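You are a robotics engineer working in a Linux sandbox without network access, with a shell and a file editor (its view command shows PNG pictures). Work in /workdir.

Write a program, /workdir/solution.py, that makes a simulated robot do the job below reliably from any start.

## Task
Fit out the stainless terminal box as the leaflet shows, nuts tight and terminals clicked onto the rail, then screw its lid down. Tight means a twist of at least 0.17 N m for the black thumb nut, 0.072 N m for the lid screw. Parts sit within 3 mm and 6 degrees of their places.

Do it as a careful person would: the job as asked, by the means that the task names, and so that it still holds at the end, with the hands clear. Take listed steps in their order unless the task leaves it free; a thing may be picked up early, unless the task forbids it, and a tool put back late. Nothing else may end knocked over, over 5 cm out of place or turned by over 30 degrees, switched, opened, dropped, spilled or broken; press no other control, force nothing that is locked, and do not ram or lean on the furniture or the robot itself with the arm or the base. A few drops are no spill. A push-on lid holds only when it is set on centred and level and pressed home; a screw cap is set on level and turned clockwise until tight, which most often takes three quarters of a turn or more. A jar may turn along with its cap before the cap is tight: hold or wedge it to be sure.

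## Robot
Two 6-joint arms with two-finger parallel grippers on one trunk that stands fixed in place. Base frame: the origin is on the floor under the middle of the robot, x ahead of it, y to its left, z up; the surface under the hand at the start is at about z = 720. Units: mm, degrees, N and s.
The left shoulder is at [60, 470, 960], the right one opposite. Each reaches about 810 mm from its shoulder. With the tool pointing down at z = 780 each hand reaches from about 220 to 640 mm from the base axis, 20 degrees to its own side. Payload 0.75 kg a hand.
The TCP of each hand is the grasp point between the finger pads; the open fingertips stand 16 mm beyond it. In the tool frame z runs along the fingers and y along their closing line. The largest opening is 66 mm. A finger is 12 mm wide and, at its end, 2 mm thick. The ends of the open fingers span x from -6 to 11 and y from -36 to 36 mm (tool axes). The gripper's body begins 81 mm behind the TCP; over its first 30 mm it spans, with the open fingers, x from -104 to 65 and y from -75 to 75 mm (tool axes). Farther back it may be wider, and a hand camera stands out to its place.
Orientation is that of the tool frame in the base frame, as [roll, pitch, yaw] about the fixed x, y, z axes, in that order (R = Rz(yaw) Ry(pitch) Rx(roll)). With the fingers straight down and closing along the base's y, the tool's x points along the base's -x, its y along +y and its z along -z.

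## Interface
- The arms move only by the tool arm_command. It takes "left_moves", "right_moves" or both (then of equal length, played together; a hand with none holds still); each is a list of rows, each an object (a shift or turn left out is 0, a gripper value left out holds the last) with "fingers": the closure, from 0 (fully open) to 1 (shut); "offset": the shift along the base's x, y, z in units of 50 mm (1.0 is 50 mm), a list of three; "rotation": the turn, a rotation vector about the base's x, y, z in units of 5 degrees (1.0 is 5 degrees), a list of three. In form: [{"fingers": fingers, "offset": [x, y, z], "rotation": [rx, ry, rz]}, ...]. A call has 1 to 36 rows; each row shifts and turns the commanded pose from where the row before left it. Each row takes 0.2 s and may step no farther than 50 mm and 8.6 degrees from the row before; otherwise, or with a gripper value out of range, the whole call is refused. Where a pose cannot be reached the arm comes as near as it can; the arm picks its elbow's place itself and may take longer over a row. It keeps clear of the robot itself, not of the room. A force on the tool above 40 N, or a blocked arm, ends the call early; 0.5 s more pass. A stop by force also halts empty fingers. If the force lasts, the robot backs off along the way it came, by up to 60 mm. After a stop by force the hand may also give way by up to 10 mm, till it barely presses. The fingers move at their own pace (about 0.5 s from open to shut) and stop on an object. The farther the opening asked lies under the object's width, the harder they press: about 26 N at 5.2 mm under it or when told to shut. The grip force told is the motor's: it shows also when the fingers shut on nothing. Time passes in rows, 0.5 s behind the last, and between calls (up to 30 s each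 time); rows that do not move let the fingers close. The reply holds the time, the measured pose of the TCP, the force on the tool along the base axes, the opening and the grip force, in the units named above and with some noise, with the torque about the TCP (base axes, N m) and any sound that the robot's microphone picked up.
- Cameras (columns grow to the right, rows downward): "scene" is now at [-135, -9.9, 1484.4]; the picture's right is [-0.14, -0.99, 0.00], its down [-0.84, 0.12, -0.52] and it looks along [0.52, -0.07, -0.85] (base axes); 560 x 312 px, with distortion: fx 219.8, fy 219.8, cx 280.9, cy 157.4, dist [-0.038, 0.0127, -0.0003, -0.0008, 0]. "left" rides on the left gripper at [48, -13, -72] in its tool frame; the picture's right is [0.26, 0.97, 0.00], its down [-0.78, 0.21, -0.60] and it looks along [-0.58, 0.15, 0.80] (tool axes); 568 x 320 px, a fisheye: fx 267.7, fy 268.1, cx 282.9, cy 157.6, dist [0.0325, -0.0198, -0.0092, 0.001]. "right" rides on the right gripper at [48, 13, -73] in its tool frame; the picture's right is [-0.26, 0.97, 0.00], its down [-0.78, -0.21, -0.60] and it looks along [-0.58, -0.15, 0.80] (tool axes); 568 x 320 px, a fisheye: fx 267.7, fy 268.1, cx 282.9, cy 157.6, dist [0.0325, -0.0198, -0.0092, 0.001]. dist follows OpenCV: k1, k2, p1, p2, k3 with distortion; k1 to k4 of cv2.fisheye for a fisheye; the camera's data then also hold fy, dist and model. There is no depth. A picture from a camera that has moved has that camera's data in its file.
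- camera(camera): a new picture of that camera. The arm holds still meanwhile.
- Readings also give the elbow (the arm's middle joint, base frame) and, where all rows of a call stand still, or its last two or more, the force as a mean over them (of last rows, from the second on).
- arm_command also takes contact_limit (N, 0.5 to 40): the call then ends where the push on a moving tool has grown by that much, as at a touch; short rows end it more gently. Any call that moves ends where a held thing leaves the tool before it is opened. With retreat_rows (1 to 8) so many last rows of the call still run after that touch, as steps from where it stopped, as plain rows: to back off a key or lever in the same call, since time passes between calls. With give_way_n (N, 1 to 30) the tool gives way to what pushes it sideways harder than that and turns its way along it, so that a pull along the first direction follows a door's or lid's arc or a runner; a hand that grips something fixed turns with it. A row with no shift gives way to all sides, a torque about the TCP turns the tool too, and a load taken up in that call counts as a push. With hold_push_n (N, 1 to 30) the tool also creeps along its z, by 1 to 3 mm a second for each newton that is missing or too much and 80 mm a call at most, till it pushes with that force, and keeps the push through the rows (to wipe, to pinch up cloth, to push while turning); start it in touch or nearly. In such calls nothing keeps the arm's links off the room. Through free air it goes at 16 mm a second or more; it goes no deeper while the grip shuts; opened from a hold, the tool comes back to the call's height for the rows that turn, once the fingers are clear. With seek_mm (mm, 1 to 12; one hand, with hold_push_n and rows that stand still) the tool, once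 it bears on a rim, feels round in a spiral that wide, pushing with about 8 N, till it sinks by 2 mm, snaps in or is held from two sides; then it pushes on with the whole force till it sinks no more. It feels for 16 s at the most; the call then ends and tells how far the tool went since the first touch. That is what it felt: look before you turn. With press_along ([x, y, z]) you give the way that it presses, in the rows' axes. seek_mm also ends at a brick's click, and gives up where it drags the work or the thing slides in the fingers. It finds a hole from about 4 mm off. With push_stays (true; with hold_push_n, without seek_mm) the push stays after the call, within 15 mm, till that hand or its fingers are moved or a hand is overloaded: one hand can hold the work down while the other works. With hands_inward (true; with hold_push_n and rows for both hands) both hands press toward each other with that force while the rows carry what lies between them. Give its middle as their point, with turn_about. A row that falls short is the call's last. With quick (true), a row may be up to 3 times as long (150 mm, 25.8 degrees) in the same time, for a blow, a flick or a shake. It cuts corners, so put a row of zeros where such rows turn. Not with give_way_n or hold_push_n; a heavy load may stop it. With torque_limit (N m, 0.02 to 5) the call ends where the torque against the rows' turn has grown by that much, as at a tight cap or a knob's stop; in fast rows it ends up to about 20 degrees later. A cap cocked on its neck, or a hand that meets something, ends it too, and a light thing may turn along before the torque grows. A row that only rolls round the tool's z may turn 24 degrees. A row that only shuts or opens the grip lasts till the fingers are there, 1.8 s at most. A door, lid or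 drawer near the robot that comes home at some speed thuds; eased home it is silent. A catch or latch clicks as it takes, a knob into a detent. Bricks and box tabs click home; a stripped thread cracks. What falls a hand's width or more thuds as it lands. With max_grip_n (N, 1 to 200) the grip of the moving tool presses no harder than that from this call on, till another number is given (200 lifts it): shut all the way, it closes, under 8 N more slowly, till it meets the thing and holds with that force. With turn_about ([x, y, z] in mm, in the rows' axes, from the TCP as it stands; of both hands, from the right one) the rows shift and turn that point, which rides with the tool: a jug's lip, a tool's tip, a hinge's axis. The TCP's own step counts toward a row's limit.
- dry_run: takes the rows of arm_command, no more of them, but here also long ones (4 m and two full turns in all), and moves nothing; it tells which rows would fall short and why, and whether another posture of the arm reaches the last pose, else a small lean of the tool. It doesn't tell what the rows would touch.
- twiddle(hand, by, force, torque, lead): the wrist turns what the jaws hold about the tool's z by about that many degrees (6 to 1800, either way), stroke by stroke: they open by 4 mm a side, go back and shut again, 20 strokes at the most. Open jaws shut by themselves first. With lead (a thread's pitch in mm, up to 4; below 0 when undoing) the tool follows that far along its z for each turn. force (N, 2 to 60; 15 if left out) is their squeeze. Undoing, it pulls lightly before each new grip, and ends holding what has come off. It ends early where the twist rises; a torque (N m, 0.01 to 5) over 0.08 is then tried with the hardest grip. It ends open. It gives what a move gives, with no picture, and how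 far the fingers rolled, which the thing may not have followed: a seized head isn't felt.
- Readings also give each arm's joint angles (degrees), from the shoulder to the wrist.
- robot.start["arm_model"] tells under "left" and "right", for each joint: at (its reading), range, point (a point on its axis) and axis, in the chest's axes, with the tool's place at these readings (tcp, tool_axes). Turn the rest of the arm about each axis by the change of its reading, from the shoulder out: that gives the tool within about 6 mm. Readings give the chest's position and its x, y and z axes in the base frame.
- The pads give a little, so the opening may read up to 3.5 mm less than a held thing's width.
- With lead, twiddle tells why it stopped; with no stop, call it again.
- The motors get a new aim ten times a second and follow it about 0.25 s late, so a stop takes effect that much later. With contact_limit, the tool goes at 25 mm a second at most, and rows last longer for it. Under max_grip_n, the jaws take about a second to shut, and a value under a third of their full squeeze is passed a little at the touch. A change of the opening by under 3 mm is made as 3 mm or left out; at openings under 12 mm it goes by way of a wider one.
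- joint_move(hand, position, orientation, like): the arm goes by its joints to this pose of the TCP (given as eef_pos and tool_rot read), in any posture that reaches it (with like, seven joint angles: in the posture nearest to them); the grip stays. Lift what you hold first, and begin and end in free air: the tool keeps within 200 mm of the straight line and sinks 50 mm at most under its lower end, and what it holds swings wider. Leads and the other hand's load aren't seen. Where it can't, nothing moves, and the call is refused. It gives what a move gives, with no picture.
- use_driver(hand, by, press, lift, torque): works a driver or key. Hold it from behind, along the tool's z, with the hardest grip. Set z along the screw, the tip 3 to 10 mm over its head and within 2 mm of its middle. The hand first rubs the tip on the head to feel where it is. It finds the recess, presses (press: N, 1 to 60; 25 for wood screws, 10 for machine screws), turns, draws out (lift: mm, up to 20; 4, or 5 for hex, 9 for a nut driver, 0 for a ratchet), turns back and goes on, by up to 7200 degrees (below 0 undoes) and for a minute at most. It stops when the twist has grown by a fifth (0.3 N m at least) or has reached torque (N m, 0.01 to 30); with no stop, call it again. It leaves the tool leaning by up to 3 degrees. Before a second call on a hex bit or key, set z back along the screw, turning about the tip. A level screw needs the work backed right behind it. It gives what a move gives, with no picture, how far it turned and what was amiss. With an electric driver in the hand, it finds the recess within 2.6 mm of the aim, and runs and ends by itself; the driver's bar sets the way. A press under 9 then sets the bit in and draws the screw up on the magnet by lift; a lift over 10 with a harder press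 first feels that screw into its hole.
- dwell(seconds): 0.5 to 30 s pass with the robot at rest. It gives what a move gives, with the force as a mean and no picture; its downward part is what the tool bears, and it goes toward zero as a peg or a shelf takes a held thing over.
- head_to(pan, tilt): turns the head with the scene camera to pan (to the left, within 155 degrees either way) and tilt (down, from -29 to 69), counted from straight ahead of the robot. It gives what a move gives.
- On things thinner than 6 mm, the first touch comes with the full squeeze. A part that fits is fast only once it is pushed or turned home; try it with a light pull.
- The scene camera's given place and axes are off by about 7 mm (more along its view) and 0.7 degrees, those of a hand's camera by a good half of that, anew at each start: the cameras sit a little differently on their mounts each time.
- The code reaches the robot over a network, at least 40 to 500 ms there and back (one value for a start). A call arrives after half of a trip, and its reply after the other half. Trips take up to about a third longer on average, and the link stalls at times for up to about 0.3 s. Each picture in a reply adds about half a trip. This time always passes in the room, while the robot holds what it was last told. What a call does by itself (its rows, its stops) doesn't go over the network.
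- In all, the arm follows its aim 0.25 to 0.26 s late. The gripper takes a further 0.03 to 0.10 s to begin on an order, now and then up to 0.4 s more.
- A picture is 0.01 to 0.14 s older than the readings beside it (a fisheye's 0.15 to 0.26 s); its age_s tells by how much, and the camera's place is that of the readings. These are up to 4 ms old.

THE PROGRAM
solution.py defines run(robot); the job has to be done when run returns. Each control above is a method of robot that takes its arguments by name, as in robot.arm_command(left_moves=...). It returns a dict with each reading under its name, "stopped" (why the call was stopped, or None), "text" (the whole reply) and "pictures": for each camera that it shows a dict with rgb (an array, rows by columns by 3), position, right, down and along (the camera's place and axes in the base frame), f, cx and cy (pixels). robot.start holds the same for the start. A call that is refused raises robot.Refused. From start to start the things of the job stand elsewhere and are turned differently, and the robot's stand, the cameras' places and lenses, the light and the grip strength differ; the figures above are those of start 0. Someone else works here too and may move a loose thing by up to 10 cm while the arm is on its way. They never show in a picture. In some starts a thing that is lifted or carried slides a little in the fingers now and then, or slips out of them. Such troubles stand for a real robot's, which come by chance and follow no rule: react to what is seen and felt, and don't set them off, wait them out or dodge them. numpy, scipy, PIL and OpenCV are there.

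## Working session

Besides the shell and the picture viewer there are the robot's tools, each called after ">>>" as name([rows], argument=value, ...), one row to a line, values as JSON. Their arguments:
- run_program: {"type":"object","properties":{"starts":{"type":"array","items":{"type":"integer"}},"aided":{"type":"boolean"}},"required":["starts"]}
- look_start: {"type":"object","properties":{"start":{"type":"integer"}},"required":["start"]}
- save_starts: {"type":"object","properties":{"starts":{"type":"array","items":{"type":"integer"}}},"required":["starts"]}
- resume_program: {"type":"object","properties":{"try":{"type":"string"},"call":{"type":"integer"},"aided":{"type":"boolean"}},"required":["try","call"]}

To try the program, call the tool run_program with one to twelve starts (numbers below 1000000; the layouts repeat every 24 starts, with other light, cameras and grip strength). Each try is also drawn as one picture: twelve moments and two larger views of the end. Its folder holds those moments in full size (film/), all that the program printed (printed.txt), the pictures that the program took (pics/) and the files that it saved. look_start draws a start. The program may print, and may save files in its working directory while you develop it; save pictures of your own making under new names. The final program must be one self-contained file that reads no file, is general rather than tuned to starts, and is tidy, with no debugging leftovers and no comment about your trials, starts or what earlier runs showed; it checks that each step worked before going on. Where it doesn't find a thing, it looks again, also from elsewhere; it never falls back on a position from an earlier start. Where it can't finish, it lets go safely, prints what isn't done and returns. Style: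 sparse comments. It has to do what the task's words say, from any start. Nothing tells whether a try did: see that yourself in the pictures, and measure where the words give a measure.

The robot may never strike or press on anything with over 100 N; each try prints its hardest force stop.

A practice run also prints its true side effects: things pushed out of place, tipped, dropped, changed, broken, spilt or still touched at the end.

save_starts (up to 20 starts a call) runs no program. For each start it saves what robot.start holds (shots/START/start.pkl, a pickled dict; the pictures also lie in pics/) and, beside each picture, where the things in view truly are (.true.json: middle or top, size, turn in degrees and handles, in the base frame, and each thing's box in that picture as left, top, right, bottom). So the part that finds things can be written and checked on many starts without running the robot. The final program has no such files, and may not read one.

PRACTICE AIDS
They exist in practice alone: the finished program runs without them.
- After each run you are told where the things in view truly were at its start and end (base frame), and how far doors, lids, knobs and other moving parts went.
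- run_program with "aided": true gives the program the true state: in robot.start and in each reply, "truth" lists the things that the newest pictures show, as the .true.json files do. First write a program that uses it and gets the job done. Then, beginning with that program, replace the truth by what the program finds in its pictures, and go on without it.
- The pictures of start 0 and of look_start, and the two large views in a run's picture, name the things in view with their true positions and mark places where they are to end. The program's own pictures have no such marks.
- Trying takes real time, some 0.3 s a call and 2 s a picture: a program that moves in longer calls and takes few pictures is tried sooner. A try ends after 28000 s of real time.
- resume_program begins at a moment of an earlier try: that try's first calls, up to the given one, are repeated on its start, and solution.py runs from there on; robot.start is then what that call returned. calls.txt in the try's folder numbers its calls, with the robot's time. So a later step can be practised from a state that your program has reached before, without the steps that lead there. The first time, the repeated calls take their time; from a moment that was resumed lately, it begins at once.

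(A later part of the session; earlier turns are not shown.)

```bash
cd /workdir && wc -l src/*.py && cat ed.py && cat src/a_geom.py src/b_kin.py src/c_parts.py
```

```text
  182 src/a_geom.py
   71 src/b_kin.py
  135 src/c_parts.py
  115 src/d_belief.py
  237 src/e_arm.py
  319 src/f_see.py
  175 src/g_scene.py
  244 src/h_plan.py
  240 src/i_hand.py
  239 src/j_job.py
 1957 total
def sub(f,*pairs):
    f='/workdir/'+f; s=open(f).read()
    for a,b in zip(pairs[::2],pairs[1::2]):
        assert s.count(a)==1,(f,s.count(a),a); s=s.replace(a,b)
    open(f,'w').write(s)
def cut(f,a,b,new):
    f='/workdir/'+f; s=open(f).read(); assert s.count(a)==1,(f,s.count(a),a); i=s.index(a); j=s.index(b,i+1) if b else len(s)
    open(f,'w').write(s[:i]+new+s[j:])
from functools import cached_property, lru_cache, partial

import cv2
import numpy as np
from scipy import ndimage
from scipy.spatial import ConvexHull
from scipy.spatial.transform import Rotation

TABLE = 720.0
EX, EY, EZ = np.eye(3)


# ---------------------------------------------------------------- poses

def unit(v):
    v = np.asarray(v, float)
    return v / np.maximum(np.linalg.norm(v, axis=-1, keepdims=True), 1e-12)


def turn(v):
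    """Rotation matrix of a rotation vector in degrees."""
    return cv2.Rodrigues(np.radians(np.asarray(v, float)))[0]


def turn_of(R):
    return Rotation.from_matrix(R).as_rotvec(degrees=True)


def pose(p=(0, 0, 0), R=None):
    T = np.eye(4)
    T[:3, 3] = p
    if R is not None:
        T[:3, :3] = R
    return T


def shift(x=0.0, y=0.0, z=0.0):
    return pose((x, y, z))


def spin(x=0.0, y=0.0, z=0.0):
    return pose(R=turn((x, y, z)))


def inv(T):
    return pose(-T[:3, :3].T @ T[:3, 3], T[:3, :3].T)


def apply(T, P):
    return np.asarray(P, float) @ T[:3, :3].T + T[:3, 3]


def nudge(T, d):
    """Shift by d[:3] and turn by d[3:] about the pose's own origin, in base axes."""
    return pose(T[:3, 3] + d[:3], turn(d[3:]) @ T[:3, :3])


def gap(A, B):
    """The nudge that takes B to A."""
    return np.r_[A[:3, 3] - B[:3, 3], turn_of(A[:3, :3] @ B[:3, :3].T)]


def heading(v):
    return np.degrees(np.arctan2(v[1], v[0]))


def wrap(a, period=360.0):
    return (a + period / 2) % period - period / 2


# ---------------------------------------------------------------- solids

class Solid:
    """A convex body with its sharp edges; round ones also know their axis."""

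    def __init__(self, points, edges=()):
        self.points = np.asarray(points, float)
        self.edges = np.asarray(edges, int).reshape(-1, 2)
        self.barrel = None
        planes = ConvexHull(self.points).equations
        self.planes = planes[np.unique(planes.round(4) + 0.0, axis=0, return_index=True)[1]]


def arrange(points, axes):
    return np.asarray(points, float)[..., [axes.index(a) for a in "xyz"]]


def prism(outline, lo, hi, axes="xyz"):
    n = len(outline)
    points = [(u, v, w) for w in (lo, hi) for u, v in outline]
    edges = [e for i in range(n) for e in ((i, (i + 1) % n), (n + i, n + (i + 1) % n), (i, n + i))]
    return Solid(arrange(points, axes), edges)


def block(x0, x1, y0, y1, z0, z1):
    return prism([(x0, y0), (x1, y0), (x1, y1), (x0, y1)], z0, z1)


def circle(u, v, r, n=16):
    a = (np.arange(n) + 0.5) * 2 * np.pi / n
    r = r * (1 + 3.3 / n ** 2)
    return np.c_[u + r * np.cos(a), v + r * np.sin(a)]


def cylinder(u, v, r, lo, hi, axes="xyz", n=16):
    s = prism(circle(u, v, r, n), lo, hi, axes)
    s.edges = s.edges[np.abs(s.edges[:, 0] - s.edges[:, 1]) != n]
    s.barrel = (arrange((u, v, lo), axes), arrange((u, v, hi), axes), r)
    return s


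def decal(outline, w, axes="xyz"):
    return arrange([(u, v, w) for u, v in outline], axes)


def rect(u0, u1, v0, v1):
    return [(u0, v0), (u1, v0), (u1, v1), (u0, v1)]


class Model:
    """A rigid part: convex solids, flat marks on them, and points along all its edges."""

    def __init__(self, solids, marks=(), step=2.0):
        self.solids = solids
        self.planes = np.concatenate([s.planes for s in solids])
        self.first = np.cumsum([0] + [len(s.planes) for s in solids[:-1]])
        self.corners = np.concatenate([s.points for s in solids])
        self.middle = (self.corners.min(0) + self.corners.max(0)) / 2
        self.radius = np.linalg.norm(self.corners - self.middle, axis=1).max()
        lines = [(s.points[a], s.points[b], True) for s in solids for a, b in s.edges]
        lines += [(p[i - 1], p[i], False) for p in marks for i in range(len(p))]
        ends = np.array([l[:2] for l in lines]).reshape(-1, 2, 3)
        count = np.maximum(1, np.linalg.norm(ends[:, 1] - ends[:, 0], axis=1) // step).astype(int)
        line = np.repeat(np.arange(len(lines)), count)
        frac = np.concatenate([(np.arange(c) + 0.5) / c for c in count] + [[]])
        along = ends[line, 1] - ends[line, 0]
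        P, T = ends[line, 0] + along * frac[:, None], unit(along)
        keep = ~np.array([l[2] for l in lines], bool)[line] | self.creased(P, T)
        self.P, self.T = P[keep], T[keep]

    def depth(self, P):
        """Signed distance to the surface, negative inside (a lower bound outside)."""
        d = P @ self.planes[:, :3].T + self.planes[:, 3]
        return np.maximum.reduceat(d, self.first, axis=1).min(1)

    def creased(self, P, T):
        u = unit(np.cross(T, (0.31, 0.57, 0.76)))
        v = np.cross(T, u)
        inside = sum((self.depth(P + 0.05 * (np.cos(a) * u + np.sin(a) * v)) < 0).astype(int)
                     for a in np.arange(24) * np.pi / 12)
        return (inside != 12) & (inside != 24)

    def entry(self, eye, rays):
        """How far along each ray the part begins (inf: missed)."""
        out = np.full(len(rays), np.inf)
        to = self.middle - eye
        near = np.linalg.norm(np.cross(unit(rays), to), axis=1) < self.radius
        if near.any():
            slope = rays[near] @ self.planes[:, :3].T
            slope[np.abs(slope) < 1e-9] = 1e-9
            t = -(self.planes[:, :3] @ eye + self.planes[:, 3]) / slope
            t_in = np.maximum.reduceat(np.where(slope < 0, t, 0), self.first, axis=1)
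            t_out = np.minimum.reduceat(np.where(slope > 0, t, np.inf), self.first, axis=1)
            out[near] = np.where(t_in < t_out - 1e-4, t_in, np.inf).min(1)
        return out

    def limbs(self, eye):
        """Points on the outlines of the round solids, as seen from eye."""
        P, T = [np.zeros((0, 3))], [np.zeros((0, 3))]
        for s in self.solids:
            if s.barrel:
                a, b, r = s.barrel
                axis = unit(b - a)
                e = eye - a - axis * ((eye - a) @ axis)
                c = r / max(np.linalg.norm(e), 1e-6)
                if c < 0.5:
                    n = int(min(12, max(1, np.linalg.norm(b - a) // 1.5)))
                    for side in (-1, 1):
                        out = c * unit(e) + side * np.sqrt(1 - c * c) * np.cross(axis, unit(e))
                        P.append(a + r * out + np.outer((np.arange(n) + 0.5) / n, b - a))
                        T.append(np.tile(axis, (n, 1)))
        return np.concatenate(P), np.concatenate(T)


# ---------------------------------------------------------------- arm kinematics, in the shoulder's frame

UPPER_ARM, FOREARM, HAND = np.array([59.55, 0.0, 300.0]), 300.0, 199.8
CRANK = np.degrees(np.arctan2(UPPER_ARM[0], UPPER_ARM[2]))
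JOINT_AXES = (2, 1, 1, 2, 1, 2)
JOINT_LOW = np.array([-110, -60, CRANK + 14, -125, 16, -166])
JOINT_HIGH = np.array([110, 67, 150, 125, 119, 166])


def rotations(axis, degrees):
    a = np.radians(degrees)
    R = np.zeros(np.shape(a) + (3, 3))
    i, j = (axis + 1) % 3, (axis + 2) % 3
    R[..., axis, axis] = 1
    R[..., i, i] = R[..., j, j] = np.cos(a)
    R[..., j, i] = np.sin(a)
    R[..., i, j] = -R[..., j, i]
    return R


def chain(q):
    """Tool pose, joint axes and points on them, for any stack of joint angles."""
    R, p = np.eye(3), np.zeros(q.shape[:-1] + (3,))
    axes, points = [], []
    for j, link in enumerate((0 * EZ, UPPER_ARM, FOREARM * EZ, 0 * EZ, 0 * EZ, HAND * EZ)):
        R = R @ rotations(JOINT_AXES[j], q[..., j])
        axes.append(R[..., JOINT_AXES[j]])
        points.append(p)
        p = p + R @ link
    T = np.zeros(q.shape[:-1] + (4, 4))
    T[..., :3, :3], T[..., :3, 3], T[..., 3, 3] = R, p, 1
    return T, np.stack(axes, -2), np.stack(points, -2)


def forward(q):
    return chain(q)[0]


def backward(T):
    """Joint angles, elbow up, for any stack of tool poses; the elbow's is nan out of reach."""
    R = T[..., :3, :3]
    w = T[..., :3, 3] - HAND * R[..., 2]
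    r, a = np.hypot(w[..., 0], w[..., 1]), np.linalg.norm(UPPER_ARM)
    c = (r ** 2 + w[..., 2] ** 2 - a ** 2 - FOREARM ** 2) / (2 * a * FOREARM)
    bend = np.arccos(np.clip(c, -1, 1))
    waist = np.degrees(np.arctan2(w[..., 1], w[..., 0]))
    shoulder = np.degrees(np.arctan2(r, w[..., 2]) - np.arctan2(FOREARM * np.sin(bend), a + FOREARM * np.cos(bend))) - CRANK
    elbow = np.degrees(bend) + CRANK
    M = np.swapaxes(rotations(2, waist) @ rotations(1, shoulder + elbow), -1, -2) @ R
    wrist = np.degrees([np.arctan2(M[..., 1, 2], M[..., 0, 2]), np.arccos(np.clip(M[..., 2, 2], -1, 1)),
                        np.arctan2(M[..., 2, 1], -M[..., 2, 0])])
    return np.stack([waist, shoulder, np.where(c <= 1, elbow, np.nan), *wrist], -1)


def joint_jacobian(q):
    """Nudge of the tool per degree of each joint."""
    T, axes, points = chain(q)
    return np.r_[np.radians(np.cross(axes, T[:3, 3] - points)).T, axes.T]


def within_range(q, slack=0.0):
    return ((q > JOINT_LOW - slack) & (q < JOINT_HIGH + slack)).all(-1)


def refine(q, T, sigma):
    """Rounded joint readings made finer by a reading of the tool's pose."""
    w = 1 / np.repeat(sigma, 3)
    A = np.r_[joint_jacobian(q) * w[:, None], np.eye(6) / 0.04]
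    return q + np.linalg.lstsq(A, np.r_[gap(T, forward(q)) * w, np.zeros(6)], rcond=None)[0]


# ---------------------------------------------------------------- the parts, each in its own frame

SIGNS = (-1, 1)
HALF_TURN = [np.eye(4), spin(z=180)]
ANY_TURN = [spin(z=a) for a in range(0, 360, 15)]


class Grasp:
    """A tool pose in a part's frame; a square one meets two parallel faces, a final one will do for fitting."""

    def __init__(self, tool, width, cost, final, square):
        self.tool, self.width, self.cost, self.final, self.square = tool, width, cost, final, square
        self.opening = min(65, width + 11)


def grip(point, axis, width, cost=0.0, depths=(0,), final=True, leans=range(0, 360, 10), down=None, aside=0.0):
    """Grasps that shut along one axis of a part, the tips at or past a point, with any lean about that axis."""
    y = np.asarray(axis, float)
    z = (-EZ if abs(y[2]) < 0.5 else -EX) if down is None else down
    return [Grasp(pose(point + along * d, np.c_[np.cross(side * y, along), side * y, along]) @ inv(pose(TIP + aside * EX)),
                  width, cost + 0.25 * (max(depths) - d), final, down is None)
            for along in (turn(y * lean) @ z for lean in leans) for side in SIGNS for d in depths]


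def low_grip(x, y, floor, width, cost=0.0):
    """Grasps from above, across y, whose lower corner comes down to a level at (x, y)."""
    grasps = grip((x, y, 0), EY, width, cost, leans=range(-55, 60, 5))
    for g in grasps:
        slope = g.tool[2, 0]
        g.tool = g.tool @ shift(x=np.sign(slope) * np.interp(abs(slope), (0.2, 0.5, 0.7), (0, 3.8, 5.5)))
        g.tool[2, 3] += floor + 5 * abs(slope) - apply(g.tool, TIP)[2]
    return grasps


class Kind:
    def __init__(self, name, model, rests=((0, 0, 0),), twins=HALF_TURN[:1], grips=(), mass=0.01, spot=None, margin=0):
        self.name, self.model, self.twins, self.mass, self.spot, self.margin = name, model, twins, mass, spot, margin
        self.rests = [self.resting(turn(r)) for r in rests]
        self.grasps = sum(grips, [])

    def resting(self, R):
        middle = R @ self.model.middle
        return pose((-middle[0], -middle[1], -(self.model.corners @ R[2]).min()), R)

    def nearest_rest(self, T):
        """The pose into which the part settles on the table from about T."""
        up = max(((rest @ twin)[2, :3] for rest in self.rests for twin in self.twins), key=lambda u: u @ T[2, :3])
        tilt = np.cross(T[:3, :3] @ up, EZ)
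        R = turn(unit(tilt) * np.degrees(np.arccos(min(1, up @ T[2, :3])))) @ T[:3, :3]
        return shift(*apply(T, self.model.middle)[:2], TABLE) @ self.resting(R)


TIP = np.array([3.85, 0.0, 15.3])
BENCH = (-520, 600, -265, 290)
STUDS = [(-78, 0), (78, 0)]
LID_HOLES = [(-108, 63), (108, -63), (108, 63), (-108, -63)]
NOTCHES = (-45, 45)
BOX_TOP, POST_TOP, STUD_TOP, NOTCH_FLOOR = 73.5, 9.0, 30.0, 39.4
PLATE_TOP, RAIL_FLOOR, RAIL_TOP, LID_SEAT, LID_THICKNESS = 12.0, 13.5, 27.0, 66.0, 10.5
ROW = ["green", "grey", "grey", "grey", "blue", "blue", "red", "green", "white"]
ROW_PITCH = 13.0


def box_model():
    solids = [block(-120, 120, -75, 75, 0, 2), block(-120, 120, 73.5, 75, 0, BOX_TOP),
              block(-120, 120, -75, -73.5, 0, NOTCH_FLOOR), block(-30, 30, -75, -73.5, NOTCH_FLOOR, BOX_TOP)]
    for a in SIGNS:
        solids += [block(a * 120, a * 118.5, -75, 75, 0, BOX_TOP), block(a * 60, a * 120, -75, -73.5, NOTCH_FLOOR, BOX_TOP),
                   cylinder(a * 78, 0, 3, POST_TOP, STUD_TOP, n=8), cylinder(a * 78, 0, 4.8, 2, POST_TOP, n=8)]
        for b in SIGNS:
            solids += [block(a * 99.3, a * 116.7, b * 54.3, b * 71.7, 60, BOX_TOP),
                       block(a * 121, a * 132.5, b * 45.4, b * 87.5, 0, 13.2), block(a * 90.4, a * 121, b * 76, b * 87.5, 0, 13.2)]
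    return Model(solids, [decal(circle(x, y, 2.5, 12), BOX_TOP) for x, y in LID_HOLES], 3)


def rail_model():
    solids = [block(-92, 92, -11.6, 11.6, 0, 1.5), block(-62, -59, -17.2, 17.2, 15, 34)]
    for a in SIGNS:
        solids += [block(-92, 92, a * 11.6, a * 13.1, 0, 13.5), block(-92, 92, a * 11.6, a * 17.5, 13.5, 15)]
    return Model(solids, [decal(circle(x, y, 3.5), 1.5) for x, y in STUDS], 3)


def leaflet_model():
    up, back = np.array([0.53, 0.848]), np.array([2.0, 0.0])
    cuts = np.linspace(0, 297, 9)
    return Model([prism([a * up, b * up, b * up + back, a * up + back], -210, 210, "xzy") for a, b in zip(cuts, cuts[1:])], step=12)


BOX = Kind("box", box_model())
LEAFLET = Kind("leaflet", leaflet_model(), margin=10)
STRIP = Kind("screw strip", Model([block(-72, 72, -12, 12, 0, 12.5), Solid(block(-92, 92, -11, 11, 0, 7).points)], step=4))
STAND = Kind("driver stand", Model([block(-16, 16, -16, 16, 6, 78), block(-25, 25, -17, 17, 0, 6), Solid(cylinder(0, 0, 5, 78, 108, n=8).points),
                                    Solid(cylinder(0, 0, 17, 108, 228, n=8).points)], step=4), margin=5)
PLATE = Kind(
    "mounting plate",
    Model([block(-94, 94, -50, 50, 0, 3), block(-35, 35, 33.7, 45.9, 3, 20)],
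          [decal(circle(x, y, 3.5), 3) for x, y in STUDS] + [decal(rect(-58.8, 58.8, -40, -28), 3)], 3),
    grips=[grip((x, 39.8, 9), EY, 12, abs(x) / 10, leans=range(-45, 50, 5)) for x in (-20, 0, 20)],
    mass=0.15, spot=((0, -34, 3), 0))
RAIL = Kind(
    "rail", rail_model(),
    grips=[grip((x, 0, 8), EY, 35, abs(x) / 10, leans=range(-50, 55, 5)) for x in (-20, 0, 20)]
    + [grip((-60.5, 0, 18), EX, 3, 4, final=False, leans=range(-50, 55, 5))],
    mass=0.06, spot=((-60.5, 0, 29), 2))
LID = Kind(
    "lid",
    Model([block(-124, 124, -79, 79, 0, 10.5), block(-23, 23, -7.5, 7.5, 16, 35.6)],
          [decal(circle(x, y, 2.7), 10.5) for x, y in LID_HOLES] + [decal(rect(a * 35, a * 95.5, -52.2, 52.2), 10.5) for a in SIGNS], 4),
    twins=HALF_TURN, mass=0.3,
    grips=[grip((0, 0, 21), EY, 15, leans=range(-50, 55, 5)), grip((0, 0, 22), EX, 46, 1, leans=range(-50, 55, 5))])
TERMINAL = Kind(
    "terminal",
    Model([prism([(-24, 5), (24, 5), (24, 25), (16, 33), (-16, 33), (-24, 25)], -6, 6, "yzx")]
          + [block(-6, 6, a * 24, a * 18.1, 0, 5) for a in SIGNS], step=1.5),
    rests=[(0, 90, 0), (0, 0, 0), (0, 180, 0), (90, 0, 0)], twins=HALF_TURN,
    grips=[grip((0, 0, 14), EY, 48, depths=(0, 2.5)),
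           grip((0, 0, 19), EZ, 28, 1, (2.5,), False), grip((0, 0, 19), EX, 12, 1, (3,), False, range(0, 360, 30))])
NUT = Kind(
    "thumb nut", Model([cylinder(0, 0, 12, 16, 28, n=24), cylinder(0, 0, 7, 0, 16)], [decal(circle(0, 0, 3.2), 28)], 1.5),
    rests=[(0, 0, 0), (0, 90, 0), (0, 180, 0)], twins=ANY_TURN,
    grips=[grip((0, 0, 22), EY, 24, depths=(3,))])
ENTRY = Kind(
    "cable entry",
    Model([block(-19, 19, -9, 0, 0, 23.6), block(-14.5, 14.5, 0, 4, 0, 33.6), block(-19, 19, 4, 13, 0, 33.6),
           cylinder(0, 12, 8, -14, -9, "xzy", n=12)], step=1.5),
    rests=[(0, 0, 0), (-90, 0, 0), (0, 90, 0), (0, 180, 0)],
    grips=[grip((0, -0.5, 14), EY, 27, depths=(2,)),
           grip((0, 6, 16), EX, 38, 1, (2,), False)])
SCREW = Kind(
    "lid screw", Model([cylinder(0, 0, 4, 0, 4, n=12), cylinder(0, 0, 2, -17.5, 0, n=8)], step=1),
    rests=[(0, 83.5, 0)], twins=ANY_TURN, mass=0.002,
    grips=[grip((0, 0, 2), EY, 8, depths=(d,), leans=range(0, 360, 5), aside=a) for a, d in ((-2.4, 2.8), (0, 3.3), (2.4, 2.8))])
NUT_TURNING, SCREW_TURNING = low_grip(0, 0, 22, 24), low_grip(0, 0, 0.8, 8)
```

```bash
cd /workdir && cat src/d_belief.py src/e_arm.py
```

```text
# ---------------------------------------------------------------- where things are, and how surely

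def lever(r):
    """Carries a nudge over to a point that lies r farther on the same body."""
    A = np.eye(6)
    A[:3, 3:] = np.radians(np.cross(np.eye(3), r)).T
    return A


def both(R):
    return np.kron(np.eye(2), R)


def spread(*sigma):
    """Covariance of a nudge from (shift, turn) or from all six deviations."""
    return np.diag(np.repeat(sigma, 6 // len(sigma)).astype(float) ** 2)


class Belief:
    """A Kalman filter over the errors of all frames: arms, cameras and parts."""

    def __init__(self):
        self.P, self.frames = np.zeros((0, 0)), []

    def add(self, frame):
        self.frames.append(frame)
        self.P = np.pad(self.P, (0, 6))
        return slice(len(self.P) - 6, len(self.P))

    def observe(self, H, information, z):
        PH = self.P @ H.T
        gain = PH @ np.linalg.solve(np.eye(6) + information @ H @ PH, information)
        self.P -= gain @ PH.T
        self.P = (self.P + self.P.T) / 2
        step = gain @ z
        for frame in self.frames:
            frame.correct(step[frame.slot])


class Frame:
    """A pose in its parent's frame; its error is a nudge in the parent's axes."""

    def __init__(self, belief, parent=None, local=np.eye(4), doubt=spread(0, 0)):
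        self.belief, self.slot = belief, belief.add(self)
        self.reset(parent, local, doubt)

    def reset(self, parent, local, doubt):
        self.parent, self.local = parent, local
        P = self.belief.P
        P[self.slot] = P[:, self.slot] = 0
        P[self.slot, self.slot] = doubt

    def loosen(self, doubt):
        self.belief.P[self.slot, self.slot] += doubt

    def correct(self, step):
        self.local = nudge(self.local, step)

    def freedom(self):
        return np.eye(6)

    def pose(self):
        return self.local if self.parent is None else self.parent.pose() @ self.local

    def jacobian(self):
        if self.parent is None:
            return np.zeros((6, len(self.belief.P)))
        T = self.parent.pose()
        J = lever(T[:3, :3] @ self.local[:3, 3]) @ self.parent.jacobian()
        J[:, self.slot] += both(T[:3, :3]) @ self.freedom()
        return J

    def against(self, other):
        """Jacobian of this frame's nudge relative to another frame, in base axes."""
        return self.jacobian() - lever(self.pose()[:3, 3] - other.pose()[:3, 3]) @ other.jacobian()

    def within(self, other):
        return inv(other.pose()) @ self.pose()

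    def attach(self, parent, doubt):
        A = both(parent.pose()[:3, :3]).T @ self.against(parent)
        P = self.belief.P
        rows = A @ P
        self.parent, self.local = parent, self.within(parent)
        P[self.slot], P[:, self.slot] = rows, rows.T
        P[self.slot, self.slot] = rows @ A.T + doubt

    def pin(self, local, *sigma):
        """Takes in that the frame has this local pose, so exactly along each axis."""
        H = np.zeros((6, len(self.belief.P)))
        H[:, self.slot] = np.eye(6)
        self.belief.observe(H, np.linalg.inv(spread(*sigma)), gap(local, self.local))


class Thing(Frame):
    """A part; it has no parent while its place is unknown."""

    def __init__(self, belief, kind, colour):
        super().__init__(belief)
        self.kind, self.model, self.colour = kind, kind.model, colour
        self.fitted = False
        self.shades, self.votes, self.last_seen = [], 0.0, None

    def __str__(self):
        return f"{self.colour} terminal" if self.kind is TERMINAL else self.kind.name

    def middle(self):
        return apply(self.pose(), self.model.middle)

    def forget(self):
        self.last_seen = self.middle()
        self.reset(None, np.eye(4), spread(0, 0))
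        self.fitted, self.votes = False, 0.0


# ---------------------------------------------------------------- one arm

class Trouble(Exception):
    """A step did not go as it should."""


def finger_solids():
    tip = [(-1.2, 0, 15.3), (8.9, 0, 15.3), (8.9, 1, 15.3), (-1.2, 1, 15.3)]
    waist = [(-17.2, 4.3, -30), (17.7, 4.3, -30), (17.7, 22, -30), (-12, 22, -30)]
    root = [(-24.5, 7, -55), (-22, 30, -56), (21, 8, -75), (23, 29, -78), (-22, 9.5, -76), (-22, 30, -76)]
    knuckle = [(17.5 + 9 * np.cos(a), y, -48.7 + 9 * np.sin(a)) for a in np.radians([-60, -20, 20, 60, 100]) for y in (4.5, 30)]
    flank = 0.45 * np.array(tip[2]) + 0.55 * np.array(waist[2])
    return [(np.array(tip + waist + [flank]), [(0, 1), (0, 4), (2, 8)]), (np.array(waist + root + knuckle), [])]


@lru_cache(maxsize=8)
def finger_model(width):
    return Model([Solid((P + (0, width / 2, 0)) * (1, side, 1), edges) for P, edges in finger_solids() for side in SIGNS], step=1)


def camera_pose(picture):
    u, _, v = np.linalg.svd(np.c_[picture["right"], picture["down"], picture["along"]])
    return pose(picture["position"], u @ v)


class Joints(Frame):
    """The chain of joints; its errors are the offsets of their readings."""

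    def __init__(self, belief, base):
        super().__init__(belief, base, doubt=spread(1.5, 0.6, 0.6, 3, 2.5, 3))
        self.q, self.offset = np.zeros(6), np.zeros(6)

    def set(self, q):
        self.q, self.local = q, forward(q + self.offset)

    def correct(self, step):
        self.offset = self.offset + step
        self.set(self.q)

    def freedom(self):
        return joint_jacobian(self.q + self.offset)


class Arm:
    """Drives soft joints with friction: a joint stays put until its aim has left a band round it."""

    SAG = np.array([0, 0.135, 0.14, 0.7, 0.42, 0])
    BAND = np.array([0.2, 0.65, 0.42, 0.15, 0.14, 0.3])
    STIFFNESS = np.array([1.3, 3.6, 3.8, 1.0, 1.75, 0.18])
    JITTER = np.array([0.08, 0.2, 0.3, 0.12, 0.12, 0.2])
    SLACK = spread(0.3, 0.07)

    def __init__(self, robot, belief, world, side):
        self.robot, self.side = robot, side
        start, left = robot.start, side == "left"
        model = start["arm_model"][side]
        chest = np.array(start["chest position"])
        self.shoulder = chest + model["point"][1]
        self.signs = np.array([-1, 1, 1, -1, 1, -1]) if left else np.ones(6)
        self.home = np.array([35 if left else -35, -25, 105, 0, 85, 0.0])
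        picture = start["pictures"][side]
        self.nominal_mount = inv(pose(chest + model["tcp"], np.transpose(model["tool_axes"]))) @ camera_pose(picture)
        self.base = Frame(belief, world, pose(self.shoulder), spread(2.5, 0.35))
        self.joints = Joints(belief, self.base)
        self.tool = Frame(belief, self.joints, doubt=self.SLACK)
        self.camera = Frame(belief, self.tool, self.nominal_mount, spread(2.7, 0.45))
        self.held, self.grasp, self.load, self.holding_width, self.sightings = None, None, 0.0, 0.0, 0
        self.lag = np.c_[np.zeros(6), self.BAND]
        self.lag_doubt = np.array([np.diag([0.15, 0.3 * b]) ** 2 for b in self.BAND])
        self.read(start)
        self.aim = self.q + self.sag(self.q)
        self.opening, self.anchored, self.sounds = 66.0, False, ""

    @property
    def q(self):
        return self.joints.q

    def pose(self):
        return self.tool.pose()

    def poses(self, q):
        return self.base.pose() @ forward(q + self.joints.offset) @ self.tool.local

    def solve(self, T):
        return backward(inv(self.base.pose()) @ T @ inv(self.tool.local)) - self.joints.offset

    def read(self, reply):
        side = self.side
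        R = Rotation.from_euler("xyz", reply[side + "_tool_rot"], degrees=True).as_matrix()
        q = np.delete(reply[side + "_joint angles"], 2) * self.signs
        self.moved(refine(q, pose(reply[side + "_eef_pos"] - self.shoulder, R), (0.04, 0.03)))
        self.reply, self.width = reply, reply[side + "_gripper_width"]

    def moved(self, q):
        """The part of the tool's error that no offset explains changes with the posture."""
        keep = np.exp(-np.abs(q - self.q).max() / 40)
        P, slot = self.tool.belief.P, self.tool.slot
        P[slot] *= keep
        P[:, slot] *= keep
        self.tool.loosen((1 - keep ** 2) * self.SLACK)
        self.tool.local = nudge(np.eye(4), keep * gap(self.tool.local, np.eye(4)))
        self.joints.set(q)

    def picture(self):
        picture = self.robot.camera(camera=self.side)["pictures"][self.side]
        self.moved(refine(self.q, shift(*-self.shoulder) @ camera_pose(picture) @ inv(self.nominal_mount), (0.04, 0.01)))
        return picture

    def torques(self, q, force, point):
        """Joint torques (N m) with which the tool puts out a force at a point of its own frame."""
        T, axes, points = chain(q)
        return np.cross(axes, apply(T, point) - points) @ force / 1000

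    def sag(self, q):
        T, axes, points = chain(q)
        masses = [(1, 0.8, 0.3 * points[1] + 0.7 * points[2]), (2, 0.74, 0.45 * points[2] + 0.55 * points[3]),
                  (4, 0.3, apply(T, (0, 0, -150))), (5, 0.6, apply(T, (-24, 0, -100)))]
        weight = sum(m * np.cross(axes, c - points)[:, 2] * (np.arange(6) <= j) for j, m, c in masses) * 9.81e-3
        return self.SAG * weight + self.lag[:, 0] + self.torques(q, 9.81 * self.load * EZ, TIP) / self.STIFFNESS

    def rows(self, aims, openings):
        rows, last = [], self.aim
        for aim, opening in zip(aims, openings):
            for n in range(1, 60):
                T = forward(np.linspace(last, aim, n + 1))
                steps = np.array([gap(b, a) for a, b in zip(T, T[1:])])
                if (np.linalg.norm(steps.reshape(-1, 2, 3), axis=2) < (49, 8.4)).all():
                    break
            fingers = float(np.clip(1 - opening / 66, 0, 1))
            rows += [{"offset": (d[:3] / 50).tolist(), "rotation": (d[3:] / 5).tolist(), "fingers": fingers} for d in steps]
            last = aim
        return rows

    def send(self, aims, openings, **options):
        aims = np.array(aims)
        if not np.isfinite(aims).all():
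            raise Trouble("a pose is out of reach")
        aims[:, 2] = np.maximum(aims[:, 2], CRANK + 6)
        rows, self.opening, self.sounds = self.rows(aims, openings), openings[-1], ""
        for i in range(0, len(rows), 36):
            reply = self.robot.arm_command(**{self.side + "_moves": rows[i:i + 36]}, **options)
            self.read(reply)
            self.sounds += " ".join(line for line in reply["text"].lower().splitlines() if "heard" in line)
            if reply["stopped"] or "now the measured one" in reply["text"]:
                self.aim, self.anchored = self.q, False
                raise Trouble(reply["stopped"] or "the arm fell short")
        self.aim = aims[-1]

    def follow(self, path, rest=0, push=None, learn=False, jaws=None, **options):
        """Leads the joints along a path, putting out a push; jaws = (n, opening) works the fingers after n postures."""
        start = at = self.q
        aims, way = [self.aim], np.zeros(6)
        for q, force in zip(path, np.broadcast_to(0 if push is None else push, (len(path), 3))):
            way = np.sign(q - at) * ((np.abs(q - at) > 0.06) | (way * (q - at) > 0))
            at = np.where(way, q, at)
            extra = self.torques(at, force, TIP) / self.STIFFNESS
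            aims.append(at + self.sag(at) + extra + np.where(way, way, np.clip(extra / self.BAND, -1, 1)) * self.lag[:, 1])
        n, opening = jaws or (0, self.opening)
        aims = aims[1:n + 1] + aims[n if jaws else 1:] + aims[-1:] * rest
        self.send(aims, [self.opening] * n + [opening] * (len(aims) - n), **options)
        self.lag_doubt[:, 0, 0] += min(0.14, 0.015 + 0.003 * np.abs(self.q - start).max()) ** 2
        if learn:
            self.learn(way * (way * (self.q - start) > 0.04), way)

    def learn(self, went, way):
        """Sag and friction of each joint, from how far it came to rest behind its aim in free air."""
        behind = self.aim - self.q - self.sag(self.q)
        for j in range(6):
            h = np.array([1.0, way[j] or np.sign(behind[j])])
            miss = behind[j] - h[1] * self.lag[j, 1]
            if went[j] or miss * h[1] > 0:
                P = self.lag_doubt[j]
                gain = P @ h / (h @ P @ h + self.JITTER[j] ** 2)
                self.lag[j] += gain * np.clip(miss, -0.8, 0.8)
                self.lag_doubt[j] = P - np.outer(gain, h @ P) + np.diag([0, 0.01 ** 2])
        self.lag[:, 1] = np.clip(self.lag[:, 1], 0.5 * self.BAND, 1.7 * self.BAND)

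    def anchor(self):
        """In free air, makes the robot's commanded pose the one that is reckoned with here."""
        aim = self.q + self.sag(self.q)
        T = forward(aim)
        try:
            self.read(self.robot.joint_move(hand=self.side, position=(T[:3, 3] + self.shoulder).tolist(),
                                            orientation=Rotation.from_matrix(T[:3, :3]).as_euler("xyz", degrees=True).tolist()))
        except self.robot.Refused:
            return
        self.aim, self.anchored = aim, True

    def straight(self, T, step=14.0):
        """Joint path along a straight line, eased at both ends."""
        here = self.pose()
        d = gap(T, here)
        n = int(max(np.linalg.norm(d[:3]) / step, np.linalg.norm(d[3:]) / 6)) + 1
        n += n > 1
        return self.solve(np.array([nudge(here, d * f) for f in (1 - np.cos(np.arange(1, n + 1) * np.pi / n)) / 2]))

    def line(self, T, step=14.0, **options):
        self.follow(self.straight(T, step), **options)

    def miss(self, T, point, tolerance):
        return gap(T @ pose(point), self.pose() @ pose(point)) / tolerance

    def toward(self, T, point, tolerance):
        """A posture at about T that leaves the coarser joints alone where it can."""
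        miss, choices = self.miss(T, point, tolerance), []
        J = lever(self.pose()[:3, :3] @ point) @ both(self.base.pose()[:3, :3]) @ self.joints.freedom() / tolerance[:, None]
        for free in ([3, 4, 5], [0, 3, 4, 5], [1, 3, 4, 5], [0, 1, 3, 4, 5], [0, 2, 3, 4, 5], list(range(6))):
            A, step = J[:, free], np.zeros(6)
            step[free] = np.linalg.solve(A.T @ A + 0.05 * np.eye(len(free)), A.T @ miss)
            choices.append((np.sum((miss - J @ step) ** 2) + np.sum((0.6 * A * self.JITTER[free]) ** 2), step))
        return self.q + min(choices, key=lambda c: c[0])[1]

    def settle(self, T, across=0.8, height=1.5, angle=1.5, point=TIP, tries=4, learn=True, push=None):
        """Corrects the pose by the readings, and tells whether it is within the tolerances."""
        tolerance = np.array([across, across, height, *np.broadcast_to(angle, 3)])
        urge = np.zeros(6)
        for _ in range(tries):
            if np.abs(self.miss(T, point, tolerance)).max() < 1:
                return True
            start = self.q
            step = self.toward(T, point, tolerance) - start
            urge *= urge * step > 0
            self.follow([start + step + urge], learn=learn, push=push)
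            urge += 0.35 * self.BAND * np.sign(step) * (np.abs(step) > 0.06) * ((self.q - start) * step < 0.4 * step ** 2)
        return np.abs(self.miss(T, point, tolerance)).max() < 1

    def jaws(self, opening, **options):
        self.send([self.aim], [opening], **options)

    def twist(self):
        """The torque on the last joint, friction included."""
        return abs(np.dot(self.reply[self.side + "_torque"], self.pose()[:3, 2]))

    def heard(self, *sounds):
        return any(sound in self.sounds for sound in sounds)
```

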